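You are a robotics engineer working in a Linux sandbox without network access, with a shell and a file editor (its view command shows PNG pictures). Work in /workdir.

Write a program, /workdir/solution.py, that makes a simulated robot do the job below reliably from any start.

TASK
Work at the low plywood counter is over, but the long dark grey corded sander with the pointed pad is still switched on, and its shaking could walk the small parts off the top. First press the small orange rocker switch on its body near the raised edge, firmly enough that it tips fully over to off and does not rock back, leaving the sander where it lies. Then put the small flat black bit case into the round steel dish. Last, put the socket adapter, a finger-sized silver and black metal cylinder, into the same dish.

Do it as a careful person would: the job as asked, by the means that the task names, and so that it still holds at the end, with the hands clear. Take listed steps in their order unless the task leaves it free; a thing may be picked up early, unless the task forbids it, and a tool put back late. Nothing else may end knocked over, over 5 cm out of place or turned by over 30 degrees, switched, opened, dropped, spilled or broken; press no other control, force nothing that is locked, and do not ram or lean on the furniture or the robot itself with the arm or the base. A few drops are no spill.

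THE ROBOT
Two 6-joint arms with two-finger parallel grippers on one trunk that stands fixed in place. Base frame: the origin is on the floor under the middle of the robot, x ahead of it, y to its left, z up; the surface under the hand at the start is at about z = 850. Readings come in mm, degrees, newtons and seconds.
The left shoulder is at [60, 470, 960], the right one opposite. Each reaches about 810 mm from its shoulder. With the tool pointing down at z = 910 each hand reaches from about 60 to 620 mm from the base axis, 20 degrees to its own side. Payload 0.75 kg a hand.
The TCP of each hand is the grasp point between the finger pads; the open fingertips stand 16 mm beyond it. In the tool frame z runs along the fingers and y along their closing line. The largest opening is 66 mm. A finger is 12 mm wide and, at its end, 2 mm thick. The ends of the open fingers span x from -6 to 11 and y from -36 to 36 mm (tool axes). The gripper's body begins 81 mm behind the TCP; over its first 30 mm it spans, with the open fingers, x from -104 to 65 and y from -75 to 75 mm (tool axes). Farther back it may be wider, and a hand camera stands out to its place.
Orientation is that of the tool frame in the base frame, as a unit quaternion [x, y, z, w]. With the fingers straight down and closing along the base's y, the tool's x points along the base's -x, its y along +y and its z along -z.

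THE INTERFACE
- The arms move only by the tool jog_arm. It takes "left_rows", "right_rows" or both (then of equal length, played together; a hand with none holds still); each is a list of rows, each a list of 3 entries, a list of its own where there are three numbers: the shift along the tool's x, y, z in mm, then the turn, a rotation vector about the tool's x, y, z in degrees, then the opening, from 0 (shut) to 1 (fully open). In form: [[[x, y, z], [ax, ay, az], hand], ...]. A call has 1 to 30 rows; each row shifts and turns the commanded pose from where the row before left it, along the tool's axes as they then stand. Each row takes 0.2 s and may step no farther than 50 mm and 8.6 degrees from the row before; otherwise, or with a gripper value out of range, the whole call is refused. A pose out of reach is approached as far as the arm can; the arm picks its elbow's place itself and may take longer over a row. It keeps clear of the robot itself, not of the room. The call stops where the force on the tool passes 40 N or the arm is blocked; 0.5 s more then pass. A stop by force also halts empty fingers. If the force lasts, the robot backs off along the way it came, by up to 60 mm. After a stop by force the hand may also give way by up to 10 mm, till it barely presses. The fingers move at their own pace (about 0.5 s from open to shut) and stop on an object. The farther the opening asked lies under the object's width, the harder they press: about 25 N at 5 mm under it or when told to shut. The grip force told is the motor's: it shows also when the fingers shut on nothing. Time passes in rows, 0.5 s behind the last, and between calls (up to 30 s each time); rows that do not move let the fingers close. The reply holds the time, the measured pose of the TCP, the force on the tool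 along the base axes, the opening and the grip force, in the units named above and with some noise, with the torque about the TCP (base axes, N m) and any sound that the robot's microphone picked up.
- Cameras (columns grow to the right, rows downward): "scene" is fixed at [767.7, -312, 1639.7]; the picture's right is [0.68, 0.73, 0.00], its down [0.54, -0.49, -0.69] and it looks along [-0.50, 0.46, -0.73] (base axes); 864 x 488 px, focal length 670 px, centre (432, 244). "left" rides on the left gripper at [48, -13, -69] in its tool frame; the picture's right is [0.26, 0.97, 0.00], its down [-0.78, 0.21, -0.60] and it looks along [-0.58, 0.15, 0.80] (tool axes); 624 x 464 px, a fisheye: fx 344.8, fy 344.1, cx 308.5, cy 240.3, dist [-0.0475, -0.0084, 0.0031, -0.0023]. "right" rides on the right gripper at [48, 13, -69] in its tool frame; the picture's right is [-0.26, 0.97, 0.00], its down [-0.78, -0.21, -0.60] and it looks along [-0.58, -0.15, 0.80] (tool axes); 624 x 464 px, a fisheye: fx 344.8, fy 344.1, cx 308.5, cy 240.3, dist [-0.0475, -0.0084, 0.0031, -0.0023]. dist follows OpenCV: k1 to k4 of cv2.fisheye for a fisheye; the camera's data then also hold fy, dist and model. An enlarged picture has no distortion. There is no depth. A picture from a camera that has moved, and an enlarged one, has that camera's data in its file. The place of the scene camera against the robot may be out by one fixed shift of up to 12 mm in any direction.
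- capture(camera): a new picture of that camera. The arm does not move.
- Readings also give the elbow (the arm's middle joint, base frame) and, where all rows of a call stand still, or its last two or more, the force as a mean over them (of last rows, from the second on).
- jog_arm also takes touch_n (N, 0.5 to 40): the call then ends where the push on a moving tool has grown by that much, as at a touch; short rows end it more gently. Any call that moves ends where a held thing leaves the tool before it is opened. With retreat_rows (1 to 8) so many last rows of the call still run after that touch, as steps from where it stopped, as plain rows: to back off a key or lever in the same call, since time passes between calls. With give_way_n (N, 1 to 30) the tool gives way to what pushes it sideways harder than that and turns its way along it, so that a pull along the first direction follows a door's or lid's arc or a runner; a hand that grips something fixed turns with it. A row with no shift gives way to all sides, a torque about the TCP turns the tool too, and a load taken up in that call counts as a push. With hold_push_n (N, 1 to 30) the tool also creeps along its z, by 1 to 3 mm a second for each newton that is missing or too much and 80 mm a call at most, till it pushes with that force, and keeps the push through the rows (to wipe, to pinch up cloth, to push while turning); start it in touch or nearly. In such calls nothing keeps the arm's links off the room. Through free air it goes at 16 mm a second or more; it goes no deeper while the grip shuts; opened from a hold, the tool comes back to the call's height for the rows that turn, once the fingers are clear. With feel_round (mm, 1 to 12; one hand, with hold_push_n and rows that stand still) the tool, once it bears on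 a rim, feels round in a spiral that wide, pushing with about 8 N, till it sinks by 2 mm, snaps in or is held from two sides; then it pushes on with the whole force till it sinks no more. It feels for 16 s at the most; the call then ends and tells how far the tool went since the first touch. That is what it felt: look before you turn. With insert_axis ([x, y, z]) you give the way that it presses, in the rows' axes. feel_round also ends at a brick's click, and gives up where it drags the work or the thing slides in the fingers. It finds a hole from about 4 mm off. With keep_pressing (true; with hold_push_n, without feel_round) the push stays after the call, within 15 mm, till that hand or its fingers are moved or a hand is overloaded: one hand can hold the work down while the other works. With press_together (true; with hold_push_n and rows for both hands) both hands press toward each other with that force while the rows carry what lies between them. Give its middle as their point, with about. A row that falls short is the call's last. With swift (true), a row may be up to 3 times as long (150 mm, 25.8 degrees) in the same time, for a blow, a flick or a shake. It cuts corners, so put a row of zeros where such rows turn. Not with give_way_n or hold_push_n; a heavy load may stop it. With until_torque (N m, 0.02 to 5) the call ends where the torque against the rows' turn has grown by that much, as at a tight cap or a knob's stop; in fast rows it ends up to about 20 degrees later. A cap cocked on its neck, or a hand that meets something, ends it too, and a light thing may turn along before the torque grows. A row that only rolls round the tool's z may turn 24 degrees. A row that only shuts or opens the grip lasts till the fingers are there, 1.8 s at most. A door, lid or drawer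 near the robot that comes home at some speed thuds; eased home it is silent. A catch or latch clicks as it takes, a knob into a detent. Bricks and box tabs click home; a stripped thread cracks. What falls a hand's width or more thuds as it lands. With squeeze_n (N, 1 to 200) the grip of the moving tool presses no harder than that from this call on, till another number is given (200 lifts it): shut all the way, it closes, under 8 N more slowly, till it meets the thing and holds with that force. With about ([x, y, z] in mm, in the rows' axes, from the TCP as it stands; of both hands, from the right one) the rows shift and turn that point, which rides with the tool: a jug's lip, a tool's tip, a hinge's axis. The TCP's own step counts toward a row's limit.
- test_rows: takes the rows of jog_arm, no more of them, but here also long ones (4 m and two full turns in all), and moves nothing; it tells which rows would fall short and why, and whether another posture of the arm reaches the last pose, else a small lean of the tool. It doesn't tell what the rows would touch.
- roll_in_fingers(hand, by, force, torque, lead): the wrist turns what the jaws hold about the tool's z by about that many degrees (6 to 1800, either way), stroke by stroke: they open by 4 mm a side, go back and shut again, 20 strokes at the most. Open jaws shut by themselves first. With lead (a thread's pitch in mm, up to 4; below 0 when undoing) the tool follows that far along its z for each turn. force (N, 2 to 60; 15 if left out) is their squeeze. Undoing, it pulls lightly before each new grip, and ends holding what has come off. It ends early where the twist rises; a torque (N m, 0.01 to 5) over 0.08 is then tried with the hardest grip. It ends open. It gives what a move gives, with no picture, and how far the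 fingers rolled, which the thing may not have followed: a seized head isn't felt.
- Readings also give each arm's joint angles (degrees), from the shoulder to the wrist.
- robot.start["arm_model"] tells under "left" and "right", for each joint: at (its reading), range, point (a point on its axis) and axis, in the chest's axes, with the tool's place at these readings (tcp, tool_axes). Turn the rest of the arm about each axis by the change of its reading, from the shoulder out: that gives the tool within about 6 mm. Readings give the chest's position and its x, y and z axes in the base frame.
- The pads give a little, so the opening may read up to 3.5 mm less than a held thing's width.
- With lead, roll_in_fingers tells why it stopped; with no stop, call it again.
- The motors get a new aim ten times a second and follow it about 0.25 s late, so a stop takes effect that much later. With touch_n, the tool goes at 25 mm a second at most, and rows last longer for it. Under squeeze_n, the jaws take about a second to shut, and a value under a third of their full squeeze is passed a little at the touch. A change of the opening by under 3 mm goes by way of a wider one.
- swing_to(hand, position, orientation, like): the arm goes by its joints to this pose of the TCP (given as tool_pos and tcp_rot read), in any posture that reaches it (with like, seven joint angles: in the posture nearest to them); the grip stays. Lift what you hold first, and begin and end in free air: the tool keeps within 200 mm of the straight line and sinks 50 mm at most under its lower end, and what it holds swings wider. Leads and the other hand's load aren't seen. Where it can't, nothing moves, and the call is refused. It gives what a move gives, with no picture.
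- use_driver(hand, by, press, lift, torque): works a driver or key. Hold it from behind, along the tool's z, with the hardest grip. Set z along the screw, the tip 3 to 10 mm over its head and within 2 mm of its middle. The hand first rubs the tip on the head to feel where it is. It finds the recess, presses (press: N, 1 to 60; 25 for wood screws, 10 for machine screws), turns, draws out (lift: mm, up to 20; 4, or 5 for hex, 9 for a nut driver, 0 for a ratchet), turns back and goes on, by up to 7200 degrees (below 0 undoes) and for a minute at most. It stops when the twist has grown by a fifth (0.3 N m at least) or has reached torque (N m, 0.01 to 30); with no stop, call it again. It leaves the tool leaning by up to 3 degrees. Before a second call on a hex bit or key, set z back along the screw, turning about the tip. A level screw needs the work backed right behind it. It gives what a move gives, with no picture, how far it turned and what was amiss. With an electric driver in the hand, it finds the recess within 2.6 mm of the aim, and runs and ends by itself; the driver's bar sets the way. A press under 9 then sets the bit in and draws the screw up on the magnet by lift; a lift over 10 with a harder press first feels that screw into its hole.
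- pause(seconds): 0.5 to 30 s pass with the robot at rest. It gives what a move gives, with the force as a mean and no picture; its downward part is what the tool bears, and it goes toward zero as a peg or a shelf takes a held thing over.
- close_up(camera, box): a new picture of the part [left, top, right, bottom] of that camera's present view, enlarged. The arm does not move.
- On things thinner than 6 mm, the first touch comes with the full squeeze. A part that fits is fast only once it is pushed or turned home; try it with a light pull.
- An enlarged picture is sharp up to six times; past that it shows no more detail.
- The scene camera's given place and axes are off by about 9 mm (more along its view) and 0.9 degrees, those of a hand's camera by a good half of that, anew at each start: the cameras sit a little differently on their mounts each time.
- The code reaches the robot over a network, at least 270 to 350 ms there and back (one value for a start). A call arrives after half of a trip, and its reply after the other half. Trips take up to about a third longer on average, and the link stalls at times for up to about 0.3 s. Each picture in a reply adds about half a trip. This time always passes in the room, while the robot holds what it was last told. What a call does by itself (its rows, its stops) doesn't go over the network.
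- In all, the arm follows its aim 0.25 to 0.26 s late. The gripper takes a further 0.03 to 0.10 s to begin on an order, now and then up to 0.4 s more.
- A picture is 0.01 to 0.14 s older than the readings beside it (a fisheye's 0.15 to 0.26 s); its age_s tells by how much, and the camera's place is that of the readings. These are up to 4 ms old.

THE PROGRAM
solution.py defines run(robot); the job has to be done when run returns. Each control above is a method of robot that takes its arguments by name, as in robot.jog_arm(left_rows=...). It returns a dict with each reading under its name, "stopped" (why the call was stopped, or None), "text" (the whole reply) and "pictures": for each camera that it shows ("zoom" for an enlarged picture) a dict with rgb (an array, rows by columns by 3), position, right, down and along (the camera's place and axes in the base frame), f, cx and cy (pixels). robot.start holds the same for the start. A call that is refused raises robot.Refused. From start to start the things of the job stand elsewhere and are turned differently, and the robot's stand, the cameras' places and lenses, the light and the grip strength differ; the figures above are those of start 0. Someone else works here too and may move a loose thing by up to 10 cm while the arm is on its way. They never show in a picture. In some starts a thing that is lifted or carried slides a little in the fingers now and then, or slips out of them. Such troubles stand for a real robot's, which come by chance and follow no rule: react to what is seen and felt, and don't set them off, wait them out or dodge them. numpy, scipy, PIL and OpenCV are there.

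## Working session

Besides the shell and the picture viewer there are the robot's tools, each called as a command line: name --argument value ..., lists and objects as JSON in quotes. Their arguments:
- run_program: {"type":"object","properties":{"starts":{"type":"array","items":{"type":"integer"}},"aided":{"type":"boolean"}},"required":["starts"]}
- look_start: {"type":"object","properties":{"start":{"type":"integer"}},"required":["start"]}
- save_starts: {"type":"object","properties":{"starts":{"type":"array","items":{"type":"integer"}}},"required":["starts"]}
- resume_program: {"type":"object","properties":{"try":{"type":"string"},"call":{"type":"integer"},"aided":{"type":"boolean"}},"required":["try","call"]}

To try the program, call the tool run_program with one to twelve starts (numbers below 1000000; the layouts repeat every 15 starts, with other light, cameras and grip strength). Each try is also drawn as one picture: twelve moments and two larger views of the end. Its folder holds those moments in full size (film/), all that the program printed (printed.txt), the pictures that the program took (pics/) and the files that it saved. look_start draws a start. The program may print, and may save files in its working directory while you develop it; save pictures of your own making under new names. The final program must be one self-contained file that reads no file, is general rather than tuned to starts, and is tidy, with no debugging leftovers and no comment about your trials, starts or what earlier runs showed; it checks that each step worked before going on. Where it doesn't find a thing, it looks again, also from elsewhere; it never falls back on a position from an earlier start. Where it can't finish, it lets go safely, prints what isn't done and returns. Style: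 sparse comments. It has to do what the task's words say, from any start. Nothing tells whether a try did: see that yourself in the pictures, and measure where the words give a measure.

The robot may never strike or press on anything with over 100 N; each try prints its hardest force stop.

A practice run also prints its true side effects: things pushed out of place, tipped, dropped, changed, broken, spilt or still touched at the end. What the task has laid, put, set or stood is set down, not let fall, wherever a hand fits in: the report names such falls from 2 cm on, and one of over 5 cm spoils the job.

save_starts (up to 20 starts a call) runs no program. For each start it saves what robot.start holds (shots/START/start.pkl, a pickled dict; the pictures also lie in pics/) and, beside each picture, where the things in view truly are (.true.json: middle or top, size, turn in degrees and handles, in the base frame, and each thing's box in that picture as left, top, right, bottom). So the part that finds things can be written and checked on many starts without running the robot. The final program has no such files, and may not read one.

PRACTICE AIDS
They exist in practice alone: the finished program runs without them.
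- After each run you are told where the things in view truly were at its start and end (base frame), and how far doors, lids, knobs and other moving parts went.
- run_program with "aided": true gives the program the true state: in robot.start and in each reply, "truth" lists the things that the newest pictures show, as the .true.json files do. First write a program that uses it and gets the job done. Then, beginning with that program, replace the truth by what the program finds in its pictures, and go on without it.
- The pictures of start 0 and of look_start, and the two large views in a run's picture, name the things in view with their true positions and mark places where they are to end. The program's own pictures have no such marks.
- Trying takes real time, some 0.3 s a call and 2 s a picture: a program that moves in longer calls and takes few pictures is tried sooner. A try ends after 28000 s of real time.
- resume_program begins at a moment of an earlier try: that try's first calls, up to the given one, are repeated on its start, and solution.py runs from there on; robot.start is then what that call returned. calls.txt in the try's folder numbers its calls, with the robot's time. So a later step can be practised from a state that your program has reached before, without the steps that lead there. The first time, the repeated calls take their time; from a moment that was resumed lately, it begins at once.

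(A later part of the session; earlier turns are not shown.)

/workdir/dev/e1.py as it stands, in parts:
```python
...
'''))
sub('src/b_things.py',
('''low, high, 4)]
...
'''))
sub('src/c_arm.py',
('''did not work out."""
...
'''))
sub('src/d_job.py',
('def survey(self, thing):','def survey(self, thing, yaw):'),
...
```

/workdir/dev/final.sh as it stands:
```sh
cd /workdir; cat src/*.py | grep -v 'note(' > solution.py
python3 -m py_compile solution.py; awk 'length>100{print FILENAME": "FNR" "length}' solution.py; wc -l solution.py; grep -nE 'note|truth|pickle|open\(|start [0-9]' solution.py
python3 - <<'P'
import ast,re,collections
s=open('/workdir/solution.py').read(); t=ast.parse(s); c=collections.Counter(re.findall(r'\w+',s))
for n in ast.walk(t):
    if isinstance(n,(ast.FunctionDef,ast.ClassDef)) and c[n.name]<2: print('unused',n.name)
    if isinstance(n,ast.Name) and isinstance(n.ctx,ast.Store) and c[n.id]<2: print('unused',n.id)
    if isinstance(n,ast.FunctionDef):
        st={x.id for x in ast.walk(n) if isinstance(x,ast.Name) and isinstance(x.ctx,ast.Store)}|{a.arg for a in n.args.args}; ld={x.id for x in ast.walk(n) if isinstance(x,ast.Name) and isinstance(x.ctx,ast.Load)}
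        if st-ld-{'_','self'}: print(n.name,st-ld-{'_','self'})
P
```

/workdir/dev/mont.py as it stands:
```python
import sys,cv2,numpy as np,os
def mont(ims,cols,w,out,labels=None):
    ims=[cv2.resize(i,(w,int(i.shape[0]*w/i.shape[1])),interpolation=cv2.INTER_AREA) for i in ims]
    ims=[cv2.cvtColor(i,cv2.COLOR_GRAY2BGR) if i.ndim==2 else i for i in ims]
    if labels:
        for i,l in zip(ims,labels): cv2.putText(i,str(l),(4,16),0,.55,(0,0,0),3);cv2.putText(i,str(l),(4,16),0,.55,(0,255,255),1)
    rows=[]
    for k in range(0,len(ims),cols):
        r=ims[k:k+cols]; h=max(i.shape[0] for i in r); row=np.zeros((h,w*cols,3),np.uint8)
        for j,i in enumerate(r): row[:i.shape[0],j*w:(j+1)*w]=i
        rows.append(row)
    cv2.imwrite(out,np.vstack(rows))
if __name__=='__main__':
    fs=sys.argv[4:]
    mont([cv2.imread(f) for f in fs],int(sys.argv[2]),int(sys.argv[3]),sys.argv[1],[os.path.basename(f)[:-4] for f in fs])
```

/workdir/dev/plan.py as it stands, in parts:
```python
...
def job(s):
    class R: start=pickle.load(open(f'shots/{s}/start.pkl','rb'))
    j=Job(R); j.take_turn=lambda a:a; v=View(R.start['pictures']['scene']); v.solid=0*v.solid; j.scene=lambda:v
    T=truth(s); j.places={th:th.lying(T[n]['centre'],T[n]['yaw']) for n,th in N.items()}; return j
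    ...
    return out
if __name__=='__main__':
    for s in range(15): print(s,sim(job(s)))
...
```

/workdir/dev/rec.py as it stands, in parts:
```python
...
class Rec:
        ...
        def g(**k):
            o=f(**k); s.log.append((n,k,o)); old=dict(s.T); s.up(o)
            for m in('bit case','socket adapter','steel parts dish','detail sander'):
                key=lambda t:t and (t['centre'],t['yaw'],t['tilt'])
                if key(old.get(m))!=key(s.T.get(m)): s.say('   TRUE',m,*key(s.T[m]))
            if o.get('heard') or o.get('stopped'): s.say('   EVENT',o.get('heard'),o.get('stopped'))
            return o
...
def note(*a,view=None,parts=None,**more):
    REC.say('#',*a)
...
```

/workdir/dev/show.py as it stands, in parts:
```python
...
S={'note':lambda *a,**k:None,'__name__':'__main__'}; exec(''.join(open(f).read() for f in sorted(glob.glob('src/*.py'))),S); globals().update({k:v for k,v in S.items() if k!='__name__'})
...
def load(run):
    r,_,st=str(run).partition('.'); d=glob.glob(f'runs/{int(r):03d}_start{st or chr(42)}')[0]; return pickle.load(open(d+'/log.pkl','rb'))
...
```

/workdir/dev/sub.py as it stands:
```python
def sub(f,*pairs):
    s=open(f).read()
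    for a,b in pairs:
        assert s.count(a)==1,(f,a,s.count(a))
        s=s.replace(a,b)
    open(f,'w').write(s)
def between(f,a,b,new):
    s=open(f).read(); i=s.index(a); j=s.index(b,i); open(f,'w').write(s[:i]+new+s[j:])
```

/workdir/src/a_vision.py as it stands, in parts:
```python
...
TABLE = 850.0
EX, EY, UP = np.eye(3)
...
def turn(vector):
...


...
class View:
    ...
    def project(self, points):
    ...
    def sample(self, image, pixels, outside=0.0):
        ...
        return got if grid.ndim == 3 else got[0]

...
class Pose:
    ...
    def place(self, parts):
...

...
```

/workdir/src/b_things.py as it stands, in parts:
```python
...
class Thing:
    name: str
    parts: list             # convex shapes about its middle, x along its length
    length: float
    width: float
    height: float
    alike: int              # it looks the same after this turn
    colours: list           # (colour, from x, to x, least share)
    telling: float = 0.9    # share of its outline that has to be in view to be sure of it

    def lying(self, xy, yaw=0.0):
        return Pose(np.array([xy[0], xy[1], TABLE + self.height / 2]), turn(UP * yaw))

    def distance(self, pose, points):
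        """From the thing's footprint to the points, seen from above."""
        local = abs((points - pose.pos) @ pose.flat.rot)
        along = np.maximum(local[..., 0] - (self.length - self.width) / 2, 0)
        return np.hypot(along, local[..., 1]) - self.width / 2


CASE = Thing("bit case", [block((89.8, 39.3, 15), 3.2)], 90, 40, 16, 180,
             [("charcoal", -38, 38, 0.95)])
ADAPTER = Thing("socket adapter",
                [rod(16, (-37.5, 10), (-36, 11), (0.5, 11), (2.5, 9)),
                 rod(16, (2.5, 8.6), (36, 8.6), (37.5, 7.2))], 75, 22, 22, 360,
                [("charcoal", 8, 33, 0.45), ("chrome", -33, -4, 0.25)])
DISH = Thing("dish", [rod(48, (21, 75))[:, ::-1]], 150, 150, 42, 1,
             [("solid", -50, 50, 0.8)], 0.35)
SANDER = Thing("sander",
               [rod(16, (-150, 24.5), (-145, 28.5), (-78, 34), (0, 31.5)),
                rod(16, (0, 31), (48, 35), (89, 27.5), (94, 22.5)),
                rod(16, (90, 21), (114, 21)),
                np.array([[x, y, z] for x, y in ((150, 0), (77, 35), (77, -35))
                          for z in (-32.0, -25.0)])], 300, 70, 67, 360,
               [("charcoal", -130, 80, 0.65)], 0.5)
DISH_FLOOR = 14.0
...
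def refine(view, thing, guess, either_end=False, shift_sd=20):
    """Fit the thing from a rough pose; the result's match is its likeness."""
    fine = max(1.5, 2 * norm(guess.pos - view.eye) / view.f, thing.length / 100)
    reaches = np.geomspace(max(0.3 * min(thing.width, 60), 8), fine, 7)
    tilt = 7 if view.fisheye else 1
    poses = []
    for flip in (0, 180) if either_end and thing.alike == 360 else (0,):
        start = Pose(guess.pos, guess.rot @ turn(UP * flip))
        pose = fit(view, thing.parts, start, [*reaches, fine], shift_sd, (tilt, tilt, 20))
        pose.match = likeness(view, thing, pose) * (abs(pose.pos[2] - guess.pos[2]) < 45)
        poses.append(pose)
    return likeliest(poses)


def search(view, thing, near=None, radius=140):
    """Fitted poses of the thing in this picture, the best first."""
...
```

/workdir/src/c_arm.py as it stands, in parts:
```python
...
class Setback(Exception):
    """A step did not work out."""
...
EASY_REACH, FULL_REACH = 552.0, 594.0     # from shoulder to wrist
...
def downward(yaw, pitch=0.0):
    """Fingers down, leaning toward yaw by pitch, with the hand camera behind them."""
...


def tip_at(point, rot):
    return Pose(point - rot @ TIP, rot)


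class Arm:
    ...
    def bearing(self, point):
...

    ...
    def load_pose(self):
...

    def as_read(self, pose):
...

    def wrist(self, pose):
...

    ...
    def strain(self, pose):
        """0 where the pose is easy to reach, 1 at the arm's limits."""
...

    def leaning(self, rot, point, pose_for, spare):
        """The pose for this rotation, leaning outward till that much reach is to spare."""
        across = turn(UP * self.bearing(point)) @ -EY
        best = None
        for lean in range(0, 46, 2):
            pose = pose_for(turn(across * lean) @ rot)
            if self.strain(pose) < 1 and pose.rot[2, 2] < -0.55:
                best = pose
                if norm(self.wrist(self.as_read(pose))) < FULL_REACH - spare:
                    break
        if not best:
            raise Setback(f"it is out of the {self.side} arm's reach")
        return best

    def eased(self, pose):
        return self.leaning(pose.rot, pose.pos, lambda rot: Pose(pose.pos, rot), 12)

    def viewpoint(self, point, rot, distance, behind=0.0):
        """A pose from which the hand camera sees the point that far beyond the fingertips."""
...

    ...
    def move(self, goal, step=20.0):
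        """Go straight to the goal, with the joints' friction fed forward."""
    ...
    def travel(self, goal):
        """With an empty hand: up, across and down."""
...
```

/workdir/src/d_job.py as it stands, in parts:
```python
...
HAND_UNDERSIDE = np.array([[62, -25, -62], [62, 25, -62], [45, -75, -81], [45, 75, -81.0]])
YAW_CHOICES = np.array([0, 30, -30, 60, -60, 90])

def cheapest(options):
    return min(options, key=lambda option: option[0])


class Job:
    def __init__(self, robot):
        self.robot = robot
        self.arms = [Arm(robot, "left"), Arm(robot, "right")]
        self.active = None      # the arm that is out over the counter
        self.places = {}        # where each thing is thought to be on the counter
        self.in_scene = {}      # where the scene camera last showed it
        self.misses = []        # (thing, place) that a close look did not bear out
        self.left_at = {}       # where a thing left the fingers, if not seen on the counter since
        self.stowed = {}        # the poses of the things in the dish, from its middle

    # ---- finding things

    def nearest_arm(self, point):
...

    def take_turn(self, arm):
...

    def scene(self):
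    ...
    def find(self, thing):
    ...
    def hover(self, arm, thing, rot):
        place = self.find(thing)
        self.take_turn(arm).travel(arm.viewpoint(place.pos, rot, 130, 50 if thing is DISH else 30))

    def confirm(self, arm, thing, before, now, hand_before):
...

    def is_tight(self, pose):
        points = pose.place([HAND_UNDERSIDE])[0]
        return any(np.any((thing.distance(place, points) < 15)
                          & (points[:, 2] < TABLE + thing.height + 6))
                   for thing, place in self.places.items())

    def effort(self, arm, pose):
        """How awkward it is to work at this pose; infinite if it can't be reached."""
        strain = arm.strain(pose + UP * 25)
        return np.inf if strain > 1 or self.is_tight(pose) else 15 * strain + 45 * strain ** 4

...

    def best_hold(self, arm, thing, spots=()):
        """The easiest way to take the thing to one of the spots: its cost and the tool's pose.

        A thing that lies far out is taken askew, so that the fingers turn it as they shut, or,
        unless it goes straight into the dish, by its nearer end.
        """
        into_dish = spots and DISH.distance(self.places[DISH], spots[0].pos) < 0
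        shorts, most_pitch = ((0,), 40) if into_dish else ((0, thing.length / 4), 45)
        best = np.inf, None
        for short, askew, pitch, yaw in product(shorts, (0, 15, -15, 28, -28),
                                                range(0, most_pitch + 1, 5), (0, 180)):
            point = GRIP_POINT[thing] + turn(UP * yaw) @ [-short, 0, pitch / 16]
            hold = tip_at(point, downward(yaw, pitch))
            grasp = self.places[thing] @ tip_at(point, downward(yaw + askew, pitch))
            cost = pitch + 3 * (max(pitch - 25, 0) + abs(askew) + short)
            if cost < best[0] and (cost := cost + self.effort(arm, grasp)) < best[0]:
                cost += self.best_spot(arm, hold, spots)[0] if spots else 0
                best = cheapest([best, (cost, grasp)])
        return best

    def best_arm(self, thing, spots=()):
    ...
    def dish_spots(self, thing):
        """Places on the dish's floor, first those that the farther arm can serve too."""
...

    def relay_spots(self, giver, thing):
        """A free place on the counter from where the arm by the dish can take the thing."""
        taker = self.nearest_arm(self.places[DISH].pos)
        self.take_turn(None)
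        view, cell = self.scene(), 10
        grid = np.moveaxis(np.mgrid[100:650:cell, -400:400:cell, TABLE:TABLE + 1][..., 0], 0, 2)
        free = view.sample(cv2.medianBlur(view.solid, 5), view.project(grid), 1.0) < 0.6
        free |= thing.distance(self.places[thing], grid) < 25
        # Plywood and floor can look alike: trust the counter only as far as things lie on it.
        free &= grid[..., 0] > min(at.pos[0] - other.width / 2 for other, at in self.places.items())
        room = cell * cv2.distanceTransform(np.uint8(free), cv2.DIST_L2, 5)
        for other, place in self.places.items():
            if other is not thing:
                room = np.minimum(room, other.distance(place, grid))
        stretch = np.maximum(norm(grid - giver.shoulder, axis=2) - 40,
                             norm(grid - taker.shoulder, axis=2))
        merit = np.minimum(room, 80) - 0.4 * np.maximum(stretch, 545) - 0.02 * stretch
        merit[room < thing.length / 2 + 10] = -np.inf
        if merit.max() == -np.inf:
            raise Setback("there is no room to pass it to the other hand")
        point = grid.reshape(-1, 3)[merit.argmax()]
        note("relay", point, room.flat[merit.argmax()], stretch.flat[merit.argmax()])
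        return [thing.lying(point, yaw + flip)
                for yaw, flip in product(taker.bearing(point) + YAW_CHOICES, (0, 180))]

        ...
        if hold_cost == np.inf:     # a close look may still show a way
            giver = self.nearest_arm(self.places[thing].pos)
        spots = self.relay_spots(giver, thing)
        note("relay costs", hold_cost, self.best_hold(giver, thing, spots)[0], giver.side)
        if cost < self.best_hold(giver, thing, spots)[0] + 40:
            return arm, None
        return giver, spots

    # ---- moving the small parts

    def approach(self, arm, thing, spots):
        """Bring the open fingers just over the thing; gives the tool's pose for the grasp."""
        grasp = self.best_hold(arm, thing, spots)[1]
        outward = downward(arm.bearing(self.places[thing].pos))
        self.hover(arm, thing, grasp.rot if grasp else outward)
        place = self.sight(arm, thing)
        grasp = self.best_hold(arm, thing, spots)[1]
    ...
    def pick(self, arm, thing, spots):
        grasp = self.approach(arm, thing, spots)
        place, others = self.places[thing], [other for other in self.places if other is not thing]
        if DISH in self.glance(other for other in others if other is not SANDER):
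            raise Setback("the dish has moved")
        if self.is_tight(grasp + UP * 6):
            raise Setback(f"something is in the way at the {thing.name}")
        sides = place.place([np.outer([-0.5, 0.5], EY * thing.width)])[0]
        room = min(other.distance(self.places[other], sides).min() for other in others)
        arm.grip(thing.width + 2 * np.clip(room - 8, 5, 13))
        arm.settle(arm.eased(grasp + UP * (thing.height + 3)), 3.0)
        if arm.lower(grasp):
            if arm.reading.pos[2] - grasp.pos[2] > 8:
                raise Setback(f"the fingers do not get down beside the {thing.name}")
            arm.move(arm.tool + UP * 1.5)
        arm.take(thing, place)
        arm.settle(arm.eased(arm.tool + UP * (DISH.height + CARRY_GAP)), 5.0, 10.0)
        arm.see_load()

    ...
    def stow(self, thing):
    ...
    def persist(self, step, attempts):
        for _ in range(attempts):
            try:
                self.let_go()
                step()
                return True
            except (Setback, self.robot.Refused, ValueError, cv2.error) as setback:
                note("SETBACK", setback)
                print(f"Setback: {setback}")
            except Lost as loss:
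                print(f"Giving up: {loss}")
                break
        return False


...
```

```bash
cd /workdir; grep -E 'spot socket' runs/020_start80/trace.txt | sh dev/f | head -12;  awk '$1>=66 && $1<=76' runs/020_start80/trace.txt | grep -v 'spot bit' | sh dev/f; echo; awk '$1<=12' runs/020_start71/trace.txt | grep -vE 'spot (bit|sock|dish)' | sh dev/f; python3 dev/show.py 20.80,20.71 '80:1 spot socket' '80:4 spot socket' '71:6 ' '71:7 ' '71:5 '
```

```text
1 # spot socket adapter [ 200.5 -291.6 861. ] -118.57 0.55
1 # spot socket adapter [ 456.6 -424.4 861. ] -133.58 0.0
1 # spot socket adapter [498.6 64.9 861. ] -112.87 0.0
1 # spot socket adapter [254. 550.8 861. ] -178.65 0.0
4 # spot socket adapter [ 200.7 -291.6 861. ] -118.91 0.56
35 # spot socket adapter [ 200.4 -291.5 861. ] -118.29 0.58
66 TRUE bit case [253.0, 40.0, 876.0] 97.0 1
66 r tip [253.4 35.2 864.8] e [ 2.9 -0.2 3.3] F [ -0. -12. 6.] w 39.3 
67 TRUE bit case [253.0, 40.0, 875.0] 97.0 1
67 r tip [253.4 35.2 864.8] e [ 3. -0.1 2.8] F [ -2. -17. 3.] w 39.3 
68 TRUE steel parts dish [275.0, 43.0, 871.0] -56.0 0
68 r tip [253.4 35.2 864.8] e [ 2.9 -0.2 2.5] F [ 9. 7. 12.] w 39.3 
68 # borne [ 2.9 -0.2 -9.5]
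69 TRUE bit case [254.0, 40.0, 872.0] 97.0 0
70 TRUE bit case [250.0, 40.0, 872.0] 96.0 0
70 TRUE steel parts dish [271.0, 42.0, 871.0] -56.0 0
70 r tip [251.8 35.1 958.7] e [ -7.1 1.6 -10.7] F [ -4. -10. -7.] w 48.3 
71 r tip [ 245.1 -15.8 1007. ] e [-1.4 0.4 4.3] F [ 8. 21. 5.] w 65.9 
72 # mount right [ 7.7 1.9 -5.3] 0.5
72 # sight dish [273.4 38.2 869. ] -7.61 0.74 0.92 [-0.3 0.4 0. ]
72 # tilt right [ 3. -1.4 0.1] [272.4 37.4 868.6]
72 # mount right [ 7.7 1.9 -5.3] 0.5
72 # inside bit case [-21. -3. 1.] 96.0 0.56
72 # costs 15.25 right
73 r tip [251.3 -12.9 996.8] e [ 0.4 -0.7 0.2] F [ -9. -21. -7.] w 65.9 
74 # mount right [ 5.6 2.6 -0.5] 0.38
74 # sight dish [272.9 37.7 869.8] -9.46 0.8 0.88 [-0. -0.1 0. ]
74 # tilt right [ 2.9 -1.4 0.1] [273. 37.7 869.8]
74 # mount right [ 5.6 2.6 -0.5] 0.38
74 # inside bit case [-21. -3. 1.] 96.0 0.58
74 # SETBACK it is out of the right arm's reach
74 # costs 15.39 right
75 # mount right [ 5.6 2.4 -1.2] 0.38
75 # sight dish [273. 37.7 869.7] -0.4 0.77 0.89 [-0.1 0. 0. ]
75 # tilt right [ 2.9 -1.3 0.1] [272.9 37.4 869.6]
75 # mount right [ 5.6 2.4 -1.2] 0.38
75 # inside bit case [-21. -3. 1.] 96.0 0.6
75 # SETBACK it is out of the right arm's reach
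75 # costs 15.25 right
76 # mount right [ 5.3 2.3 -0.9] 0.38
76 # sight dish [273. 37.4 869.7] -0.9 0.77 0.88 [ 0.1 -0. 0. ]
76 # tilt right [ 2.9 -1.4 0.1] [273. 37.8 869.8]
76 # mount right [ 5.3 2.3 -0.9] 0.38
76 # inside bit case [-21. -3. 1.] 96.0 0.56
76 # SETBACK it is out of the right arm's reach
76 # costs 15.44 right

1 # spot sander [496. 206.9 883.5] -90.52 0.82
2 l tip [ 296.4 517. 1044. ] e [-1.1 -1.6 -1.4] F [-8. -2. -2.] w 66.1 
3 r tip [ 296.4 -517. 1044. ] e [ 0.8 0.7 -0.3] F [-2. 0. 4.] w 66.1 
5 l tip [ 466. 207.1 1013.5] e [ 3.4 3.4 -3.5] F [-18. 12. -8.] w 66.1 
6 # mount left [ 1.7 -1. -1.1] 0.85
6 # sight sander [495.8 201.5 880.9] 84.35 0.6 0.9 [-1.2 0.1 0. ]
7 # rocker 41.0 [473.4 198.7 889.4] 0.0
7 # SETBACK the switch is not to be seen on the sander
8 # spot sander [496. 206.8 883.5] -90.52 0.83
9 l tip [ 296.4 517. 1044. ] e [-2.1 -2.7 1.2] F [12. 2. 4.] w 66.1 
11 l tip [ 466. 207. 1013.5] e [-0.6 5.1 -8.4] F [-18. 12. -8.] w 66.1 
12 # mount left [ 1.4 -0.5 -1.3] 0.79
12 # sight sander [491.8 162.8 880.6] -95.93 0.9 0.85 [ 0.3 1.3 -0. ]
7
```

```bash
cd /workdir; cat > dev/fake.py <<'E'
import sys; sys.path.insert(0,'dev')
from plan import *
from multiprocessing import Pool
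import collections
LOG=[]; S['print']=lambda s:LOG.append(s)
def make(s,W,rng):
    j=job(s); del j.take_turn; j.robot.Refused=KeyError; j.places={}; j.worst=0; j.low=9999; bias=np.r_[rng.normal(0,14,2),0]; j.picks=0; inside={}
    for a in j.arms:
        a.tilt=rng.normal(0,2,3)
        def jog(rows,a=a):
            for sh,rv,o in rows:
                assert norm(sh)<50 and norm(rv)<8.6,('row',norm(sh),norm(rv))
                a.reading=a.reading@Pose(np.array(sh),turn(rv)); j.worst=max(j.worst,a.strain(a.tool))
            a.width=a.load.width if a.load else a.opening
        a.jog=jog; a.see_load=lambda:None
        def lower(goal,a=a): a.move(a.eased(goal+UP*max(0,TABLE+15-goal.pos[2]))); return False
        a.lower=lower
    def seek(th,yaw=0):
        j.take_turn(None)
        for o in W:
            if o not in j.places and o not in j.stowed: j.places[o]=W[o]+bias
        return True
    def sight(a,th,view=None): j.left_at.pop(th,None); j.places[th]=W[th]+rng.normal(0,1,3); return j.places[th]
    def lid(a,things,yaw=0):
        j.hover(a,DISH,downward(a.bearing(j.find(DISH).pos)+yaw)); sight(a,DISH)
        for t in things:
            if DISH.distance(W[DISH],W[t].pos)<0: j.stowed[t]=W[t]+-W[DISH].pos
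    pwl=j.part_with_load
    def part(a): W[a.load]=a.load.lying(a.load_pose.pos,a.load_pose.yaw); j.picks+=1; pwl(a)
    j.seek,j.sight,j.look_into_dish,j.part_with_load=seek,sight,lid,part; j.glance=lambda t:[]; j.follow_dish=lambda a:None; j.spot_in=lambda *a:False
    j.confirm=lambda a,t,b,now,h:now
    return j
S['LEAD']=S['LEAD']*0
def one(k):
    rng=np.random.default_rng(k); s=k%15; P=job(s).places; W=dict(P); th=(CASE,CASE,ADAPTER,DISH,None)[k//15%5]
    while th:
        p=th.lying(P[th].pos+turn(UP*rng.uniform(0,360))@EX*rng.uniform(50,100),P[th].yaw+rng.uniform(-15,15))
        ends=p.place([np.outer([-1,0,1],EX*(th.length-th.width)/2)])[0]
        if min(o.distance(q,ends).min() for o,q in P.items() if o is not th)>th.width/2+10 and ends[:,0].min()-th.width/2>P[SANDER].pos[0]-315: W[th]=p; break
    W0=dict(W); LOG.clear(); j=make(s,W,rng); res='ok'
    try:
        for t in(CASE,ADAPTER):
            if not j.persist(lambda:j.stow(t),12): res=f'FAIL {t.name} {W0[t].pos[:2].round()} y{W0[t].yaw:.0f} now {W[t].pos[:2].round()} dish {W[DISH].pos[:2].round()}'; break
        j.take_turn(None)
    except AssertionError as e: res=f'ASSERT {e}'
    return k,s,th and th.name,res,round(j.worst,2),j.picks,dict(collections.Counter(l[9:] for l in LOG))
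if __name__=='__main__':
    cv2.setNumThreads(1); R=Pool(2).map(one,eval(sys.argv[1]),1)
    for r in R:
        if r[3]!='ok' or r[4]>1.35 or r[5]>4 or r[6]: print(*r)
    print(sum(r[3]!='ok' for r in R),'of',len(R))
E
time OMP_NUM_THREADS=1 OPENBLAS_NUM_THREADS=1 timeout 550 python3 dev/fake.py 'range(300)' | cut -c1-190
```

```text
2 2 bit case FAIL bit case [613. 102.] y-173 now [613. 102.] dish [337. 171.] 0.4 0 {"the left hand can't get at the bit case": 12}
5 5 bit case FAIL socket adapter [ 219. -298.] y-118 now [ 219. -298.] dish [276.  43.] 0.55 1 {"it is out of the right arm's reach": 12}
20 5 bit case ok 0.67 3 {"it is out of the right arm's reach": 8}
39 9 socket adapter FAIL socket adapter [ 227. -229.] y-108 now [ 227. -229.] dish [348.  75.] 0.63 1 {"it is out of the right arm's reach": 12}
41 11 socket adapter FAIL socket adapter [ 465. -307.] y-59 now [ 340. -400.] dish [341. -11.] 0.58 49 {'the socket adapter is not in the dish yet': 12}
47 2 dish ok 0.67 3 {"the left hand can't get at the bit case": 1}
65 5 None FAIL socket adapter [ 219. -298.] y-118 now [ 219. -298.] dish [276.  43.] 0.59 1 {"it is out of the right arm's reach": 12}
80 5 bit case FAIL socket adapter [ 219. -298.] y-118 now [ 219. -298.] dish [276.  43.] 0.57 1 {"it is out of the right arm's reach": 12}
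95 5 bit case FAIL socket adapter [ 219. -298.] y-118 now [ 219. -298.] dish [276.  43.] 0.57 1 {"it is out of the right arm's reach": 12}
112 7 socket adapter FAIL bit case [ 528. -136.] y175 now [460.  20.] dish [356. 193.] 0.59 48 {'the bit case is not in the dish yet': 12}
146 11 None FAIL socket adapter [ 380. -282.] y-48 now [ 340. -400.] dish [341. -11.] 0.55 49 {'the socket adapter is not in the dish yet': 12}
192 12 socket adapter FAIL socket adapter [ 205. -257.] y83 now [ 205. -257.] dish [331.  93.] 0.54 1 {"it is out of the right arm's reach": 12}
215 5 None FAIL socket adapter [ 219. -298.] y-118 now [ 219. -298.] dish [276.  43.] 0.65 1 {"it is out of the right arm's reach": 12}
236 11 bit case FAIL socket adapter [ 380. -282.] y-48 now [ 340. -400.] dish [341. -11.] 0.52 49 {'the socket adapter is not in the dish yet': 12}
275 5 dish FAIL socket adapter [ 219. -298.] y-118 now [ 219. -298.] dish [367.  67.] 0.57 1 {"it is out of the right arm's reach": 12}
290 5 None FAIL socket adapter [ 219. -298.] y-118 now [ 219. -298.] dish [276.  43.] 0.53 1 {"it is out of the right arm's reach": 12}
14 of 300
real	1m14.783s
user	2m26.633s
sys	0m0.743s
```

```bash
cd /workdir; cat > dev/fake1.py <<'E'
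import sys; sys.path.insert(0,'dev')
from fake import *
import builtins
for k in map(int,sys.argv[2:]):
    out=[]; S['note']=lambda *a,**kw:out.append(' '.join(str(round(float(x),1)) if isinstance(x,(float,np.floating)) else str(x) for x in a))
    _sd=Job.set_down
    def sd(s,a,spot): out.append(f'DOWN {a.load.name} {spot.pos} {spot.yaw:.0f} tilt {a.tilt}'); _sd(s,a,spot)
    Job.set_down=sd; r=one(k); Job.set_down=_sd; print(r); print(*[o for o in out if not o.startswith('borne')][:int(sys.argv[1])],sep=' | ')
E
python3 dev/fake1.py 16 146 112 41 2 47
```

```text
(146, 11, None, 'FAIL socket adapter [ 380. -282.] y-48 now [ 340. -400.] dish [341. -11.]', np.float64(0.55), 49, {'the socket adapter is not in the dish yet': 12})
costs 1.5 right | hold right 0.0 90.0 | DOWN bit case [333.3 -24.  871.5] -30 tilt [-0.9 -3.  -2.4] | costs 78.7 right | relay [ 340. -400.  850.] 80.0 308.9 | relay costs 0 0.0 right | hold right 0.0 90.0 | DOWN socket adapter [ 340.  -400.   861.8] 14 tilt [-0.9 -3.  -2.4] | costs 84.1 right | relay [ 340. -400.  850.] 80.0 308.9 | relay costs 0 0.0 right | hold right 0.0 90.0 | DOWN socket adapter [ 340.  -400.   860.8] 14 tilt [-0.9 -3.  -2.4] | costs 84.1 right | relay [ 340. -400.  850.] 80.0 308.9 | relay costs 0 0.0 right
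(112, 7, 'socket adapter', 'FAIL bit case [ 528. -136.] y175 now [460.  20.] dish [356. 193.]', np.float64(0.59), 48, {'the bit case is not in the dish yet': 12})
costs 98.1 right | relay [460.  20. 850.] 79.5 612.0 | relay costs 7.6 26.3 right | hold right 20.0 -90.0 | DOWN bit case [460.   20.  858.1] -138 tilt [-0.7  4.3  0.6] | costs 98.1 right | relay [460.  20. 850.] 79.5 612.0 | relay costs 23.6 27.0 right | hold right 25.0 -90.0 | DOWN bit case [460.   20.  858.3] -108 tilt [-0.7  4.3  0.6] | costs 75.4 left | relay [460.  20. 850.] 79.5 612.0 | relay costs 25 27.0 right | hold right 25.0 -90.0 | DOWN bit case [460.   20.  857.7] -108 tilt [-0.7  4.3  0.6] | costs 75.4 left
(41, 11, 'socket adapter', 'FAIL socket adapter [ 465. -307.] y-59 now [ 340. -400.] dish [341. -11.]', np.float64(0.58), 49, {'the socket adapter is not in the dish yet': 12})
costs 0.8 right | hold right 0.0 90.0 | DOWN bit case [335.3 -22.3 871.5] -30 tilt [-2.7 -2.6 -1.4] | costs 91.4 right | relay [ 340. -400.  850.] 80.0 308.9 | relay costs 0 0.0 right | hold right 0.0 90.0 | DOWN socket adapter [ 340.  -400.   862.7] 14 tilt [-2.7 -2.6 -1.4] | costs 212.0 right | relay [ 340. -400.  850.] 80.0 308.9 | relay costs 0 0.0 right | hold right 0.0 90.0 | DOWN socket adapter [ 340.  -400.   862.5] 14 tilt [-2.7 -2.6 -1.4] | costs 212.0 right | relay [ 340. -400.  850.] 80.0 308.9 | relay costs 0 0.0 right
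(2, 2, 'bit case', 'FAIL bit case [613. 102.] y-173 now [613. 102.] dish [337. 171.]', np.float64(0.4), 0, {"the left hand can't get at the bit case": 12})
costs inf left | relay [330. 390. 850.] 80.0 302.3 | relay costs inf inf left | SETBACK the left hand can't get at the bit case | costs inf left | relay [330. 390. 850.] 80.0 302.3 | relay costs inf inf left | SETBACK the left hand can't get at the bit case | costs inf left | relay [330. 390. 850.] 80.0 302.3 | relay costs inf inf left | SETBACK the left hand can't get at the bit case | costs inf left | relay [330. 390. 850.] 80.0 302.3 | relay costs inf inf left | SETBACK the left hand can't get at the bit case
(47, 2, 'dish', 'ok', np.float64(0.67), 3, {"the left hand can't get at the bit case": 1})
costs 59.5 left | relay [310. 390. 850.] 80.0 284.6 | relay costs 59.5 60.0 left | SETBACK the left hand can't get at the bit case | costs inf left | relay [330. 390. 850.] 80.0 302.3 | relay costs 107.9 108.6 left | hold left 25.0 -90.0 | DOWN bit case [330.  390.  858.7] -167 tilt [-1.6 -1.5 -0.9] | costs 0.0 left | hold left 0.0 -90.0 | DOWN bit case [319.2  88.1 869.9] 64 tilt [-1.6 -1.5 -0.9] | costs 23.8 right | hold right 25.0 90.0 | DOWN socket adapter [361.1  69.9 875. ] 64 tilt [-0.4 -1.7  0. ]
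```

```bash
cd /workdir; python3 - <<'E'
import sys; sys.path.insert(0,'dev')
from sub import *
between('src/c_arm.py','    def leaning(','    def eased(','''    def leaning(self, rot, point, pose_for, spare):
        """The pose for this rotation, with the least lean that leaves that much reach to spare."""
        across = turn(UP * self.bearing(point)) @ -EY
        options = []
        for lean in sorted(range(-44, 46, 2), key=abs):
            pose = pose_for(turn(across * lean) @ rot)
            if self.strain(pose) < 1 and pose.rot[2, 2] < -0.55:
                stretch = norm(self.wrist(self.as_read(pose)))
                if stretch < FULL_REACH - spare:
                    return pose
                options.append((stretch, pose))
        if not options:
            raise Setback(f"it is out of the {self.side} arm's reach")
        return cheapest(options)[1]

''')
sub('src/d_job.py',('''def cheapest(options):
    return min(options, key=lambda option: option[0])


''',''),
('def best_hold(self, arm, thing, spots=()):','def best_hold(self, arm, thing, spots=(), place=None):'),
('''        into_dish = spots and''','''        place = place or self.places[thing]
        into_dish = spots and'''),
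('grasp = self.places[thing] @ tip_at','grasp = place @ tip_at'))
sub('src/c_arm.py',('''def tip_at(''','''def cheapest(options):
    return min(options, key=lambda option: option[0])


def tip_at('''))
between('src/d_job.py','    def relay_spots(','    # ---- moving the small','''    def free_room(self, thing):
        """Points on the counter with room to lay the thing down, and how much room each has."""
        self.take_turn(None)
        view, cell = self.scene(), 10
        grid = np.moveaxis(np.mgrid[100:650:cell, -400:400:cell, TABLE:TABLE + 1][..., 0], 0, 2)
        free = view.sample(cv2.medianBlur(view.solid, 5), view.project(grid), 1.0) < 0.6
        free |= thing.distance(self.places[thing], grid) < 25
        # Plywood and floor can look alike: trust the counter only as far as things lie on it.
        free &= grid[..., 0] > min(at.pos[0] - other.width / 2 for other, at in self.places.items())
        room = cell * cv2.distanceTransform(np.uint8(free), cv2.DIST_L2, 5)
        for other, place in self.places.items():
            if other is not thing:
                room = np.minimum(room, other.distance(place, grid))
        enough = room >= thing.length / 2 + 10
        return grid[enough], room[enough]

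    def relays(self, thing):
        """Ways to the dish with a stop on the counter: the cost, the first arm and the stop."""
        hold_cost, giver = self.best_arm(thing)
        if hold_cost == np.inf:
            giver = self.nearest_arm(self.places[thing].pos)
        points, room = self.free_room(thing)
        for taker, yaw in product(self.arms, YAW_CHOICES) if len(points) else ():
            stretch = np.maximum(norm(points - giver.shoulder, axis=1) - 40,
                                 norm(points - taker.shoulder, axis=1))
            merit = np.minimum(room, 80) - 0.4 * np.maximum(stretch, 545) - abs(stretch - 400) / 50
            point = points[merit.argmax()]
            spots = [thing.lying(point, taker.bearing(point) + yaw + flip) for flip in (0, 180)]
            legs = (self.best_hold(giver, thing, spots),
                    self.best_hold(taker, thing, self.dish_spots(thing), spots[0]))
            note("relay", giver.side, taker.side, point, spots[0].yaw, legs[0][0], legs[1][0])
            # Where a leg seems out of reach, a close look may still show a way.
            yield 35 + sum(min(cost, 500) for cost, _ in legs), giver, spots

    def plan(self, thing):
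        """The arm to use and, if the dish is too far for it, spots on the way there."""
        self.find(thing)
        cost, arm = self.best_arm(thing, self.dish_spots(thing))
        note("costs", cost, arm.side)
        if cost < 50:
            return arm, None
        return cheapest([(cost, arm, None), *self.relays(thing)])[1:]

''')
E
time OMP_NUM_THREADS=1 OPENBLAS_NUM_THREADS=1 timeout 570 python3 dev/fake.py 'range(600)' | cut -c1-190
```

```text
2 2 bit case FAIL bit case [613. 102.] y-173 now [613. 102.] dish [337. 171.] 0.4 0 {"the left hand can't get at the bit case": 12}
47 2 dish ok 0.67 3 {"the left hand can't get at the bit case": 1}
85 10 bit case ok 0.68 2 {"the left hand can't get at the bit case": 1}
167 2 bit case ok 0.69 3 {"the left hand can't get at the bit case": 1}
332 2 socket adapter ok 0.71 2 {'something is in the way at the bit case': 2}
412 7 socket adapter ok 0.68 3 {'something is in the way at the bit case': 1}
460 10 bit case ok 0.66 2 {'something is in the way at the bit case': 3, "the left hand can't get at the bit case": 8}
475 10 bit case FAIL bit case [607.  68.] y90 now [607.  68.] dish [304. 185.] 0.22 0 {"the left hand can't get at the bit case": 12}
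535 10 bit case ok 0.71 4 {"the left hand can't get at the bit case": 1, "it is out of the right arm's reach": 2}
2 of 600
real	3m52.911s
user	7m40.386s
sys	0m1.031s
```

```bash
cd /workdir; python3 - <<'E'
import sys; sys.path.insert(0,'dev')
from sub import *
sub('src/d_job.py',('- abs(stretch - 400) / 50','- (stretch + way) / 50'),
('''        for taker, yaw in product(''','''        way = norm(points - self.places[thing].pos, axis=1)
        for taker, yaw in product('''))
between('src/d_job.py','    def is_tight(','    def effort(','''    def is_tight(self, pose):
        points = pose.place([HAND_UNDERSIDE])[0]
        return any(thing.is_grazed(place, points) for thing, place in self.places.items())

''')
sub('src/b_things.py',('''- self.width / 2

''','''- self.width / 2

    def is_grazed(self, pose, points):
        near = (points[self.distance(pose, points) < 15] - self.lying(pose.pos).pos) @ pose.rot
        return any(part[:, 0].min() - 18 < x < part[:, 0].max() + 18 and z < part[:, 2].max() + 6
                   for x, _, z in near for part in self.parts)

'''),
('''to be sure of it
''','''to be sure of it
    bulk: float = 0.0       # x of the middle of its silhouette
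'''),
('0.65)], 0.5)','0.65)], 0.5, -18)'),
('''        start = Pose(guess.pos, guess.rot @ turn(UP * flip))
''','''        start = guess @ Pose(EX * thing.bulk, turn(UP * flip)) @ Pose(-EX * thing.bulk, np.eye(3))
'''))
E
python3 dev/plan.py; OMP_NUM_THREADS=1 python3 dev/fake.py '[k for k in range(900) if k%15 in (2,10)]' | cut -c1-190; cat > dev/t3.py <<'E'
import sys; sys.path.insert(0,'dev')
from show import *
from multiprocessing import Pool
def one(d):
    out=[]
    for n in pickle.load(open(d,'rb'))[1]:
        if n['a'][:2]==['sight','sander']:
            v=view(n); g=Pose(*n['guess']); r=[d[5:-8],round(float(refine(v,SANDER,g).match),2)]
            for b in(0,-18):
                SANDER.bulk=b; p=(search(v,SANDER,g.pos) or [g])[0]; r+=[round(float(p.match),2),round(float(p.yaw))]
            out.append(r)
    return out
if __name__=='__main__':
    cv2.setNumThreads(1); R=sum(Pool(2).map(one,sorted(glob.glob('runs/01[34567]_*/log.pkl')+glob.glob('runs/020_*/log.pkl')),1),[])
    print(len(R)); print(*[r for r in R if min(r[2],r[4])<.76],sep='\n')
E
python3 dev/t3.py
```

```text
0  lD c28 p25 a0 x0 w556/406; || lD c15 p15 a0 x-8 w543/458; ||
1  rR c12 p10 a0 x-0 w521/551; lD c3 p0 a0 x-0 w554/396; || lD c12 p10 a0 x-8 w551/407; ||
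2  lD c53 p25 a0 x-0 w580/382; || lD c22 p20 a0 x-8 w551/428; ||
3  rR c0 p0 a0 x-0 w486/529; lD c10 p10 a0 x0 w545/428; || rD c42 p25 a0 x-8 w278/574; ||
4  rD c28 p25 a0 x-0 w534/555; || rD c32 p25 a0 x-8 w378/564; ||
5  rD c9 p5 a0 x-0 w550/550; || rD c16 p15 a0 x-8 w219/549; ||
6  lD c15 p15 a0 x0 w543/282; || lD c0 p0 a0 x-8 w423/332; ||
7  rR c15 p15 a0 x-0 w546/546; lD c2 p0 a0 x0 w551/412; || lD c8 p0 a0 x-8 w564/456; ||
8  rD c34 p25 a0 x-0 w567/505; || rD c13 p10 a0 x-8 w370/554; ||
9  rD c24 p20 a0 x0 w498/558; || rD c26 p25 a0 x-8 w300/548; ||
10  lD c44 p25 a0 x-0 w576/345; || lD c20 p15 a0 x-8 w559/397; ||
11  rD c1 p0 a0 x0 w477/542; || rD c16 p10 a0 x-8 w381/562; ||
12  rD c25 p25 a0 x-0 w380/547; || rD c25 p20 a0 x-8 w301/559; ||
13  rR c0 p0 a0 x-0 w474/546; lD c0 p0 a0 x-0 w543/391; || rR c0 p0 a0 x-8 w412/529; lD c0 p0 a0 x-8 w535/422; ||
14  rD c44 p25 a0 x0 w437/573; || rD c34 p25 a0 x-8 w461/566; ||
70 10 None ok 0.69 2 {'something is in the way at the bit case': 1}
475 10 bit case ok 0.68 3 {'something is in the way at the bit case': 1, "the left hand can't get at the bit case": 1}
520 10 None ok 0.68 2 {'something is in the way at the bit case': 1}
640 10 socket adapter ok 0.65 3 {"the left hand can't get at the bit case": 1}
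655 10 dish ok 0.71 2 {'something is in the way at the bit case': 1}
677 2 bit case ok 0.71 3 {"the left hand can't get at the bit case": 1}
692 2 bit case ok 0.66 3 {"the left hand can't get at the bit case": 1}
820 10 None ok 0.69 2 {'something is in the way at the bit case': 1}
0 of 120
69
['013_start16', 0.85, 0.56, 92, 0.83, -88]
['013_start23', 0.8, 0.53, 90, 0.79, -91]
['013_start28', 0.82, 0.62, 87, 0.81, -92]
['014_start27', 0.91, 0.56, 86, 0.91, -93]
['015_start38', 0.81, 0.55, 89, 0.81, -91]
['015_start39', 0.84, 0.49, 92, 0.83, -87]
['016_start53', 0.82, 0.55, 89, 0.81, -90]
['017_start68', 0.79, 0.56, 90, 0.88, -91]
['020_start71', 0.47, 0.6, 84, 0.91, -96]
['020_start83', 0.69, 0.59, 90, 0.68, -90]
```

```bash
cd /workdir; python3 - <<'E'
import sys; sys.path.insert(0,'dev')
from sub import *
between('src/b_things.py','    def is_grazed(','\nCASE = ','''    def is_grazed(self, pose, points, gap):
        near = (points[self.distance(pose, points) < gap] - self.lying(pose.pos).pos) @ pose.rot
        boxes = [(part.min(0), part.max(0)) for part in self.parts]
        return any(low[0] - gap < x < high[0] + gap and z < high[2] + gap - 9
                   for (x, _, z), (low, high) in product(near, boxes))

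''')
sub('src/d_job.py',('def is_tight(self, pose):','def is_tight(self, pose, gap=16):'),('is_grazed(place, points)','is_grazed(place, points, gap)'),
('self.is_tight(grasp + UP * 6)','self.is_tight(grasp, 9)'),
('''        self.take_turn(arm).travel(arm.viewpoint(place.pos, rot, 130, 50 if thing is DISH else 30))
''','''        distance = 130 + 20 * (self.setbacks % 3)   # a new try gets a new view
        self.take_turn(arm)
        arm.travel(arm.viewpoint(place.pos, rot, distance, 50 if thing is DISH else 30))
'''),
('''from its middle
''','''from its middle
        self.setbacks = 0       # in the present step
'''),
('''        for _ in range(attempts):
            try:
''','''        for attempt in range(attempts):
            self.setbacks = attempt
            try:
'''))
E
OMP_NUM_THREADS=1 timeout 500 python3 dev/fake.py 'range(900,1500)' | cut -c1-190;  sh dev/final.sh; sh dev/mk.sh dev/rec.py
```

```text
1060 10 bit case ok 0.65 3 {"the left hand can't get at the bit case": 4}
1090 10 socket adapter ok 0.7 3 {"the left hand can't get at the bit case": 1}
1202 2 bit case ok 0.71 3 {"the left hand can't get at the bit case": 1}
1210 10 bit case ASSERT ('row', np.float64(2.5000000000000577), np.float64(9.28768203967479)) 0.7 0 {}
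1240 10 socket adapter ok 0.69 2 {"the left hand can't get at the bit case": 1}
1 of 600
1151 solution.py
unused __matmul__
unused __add__
```

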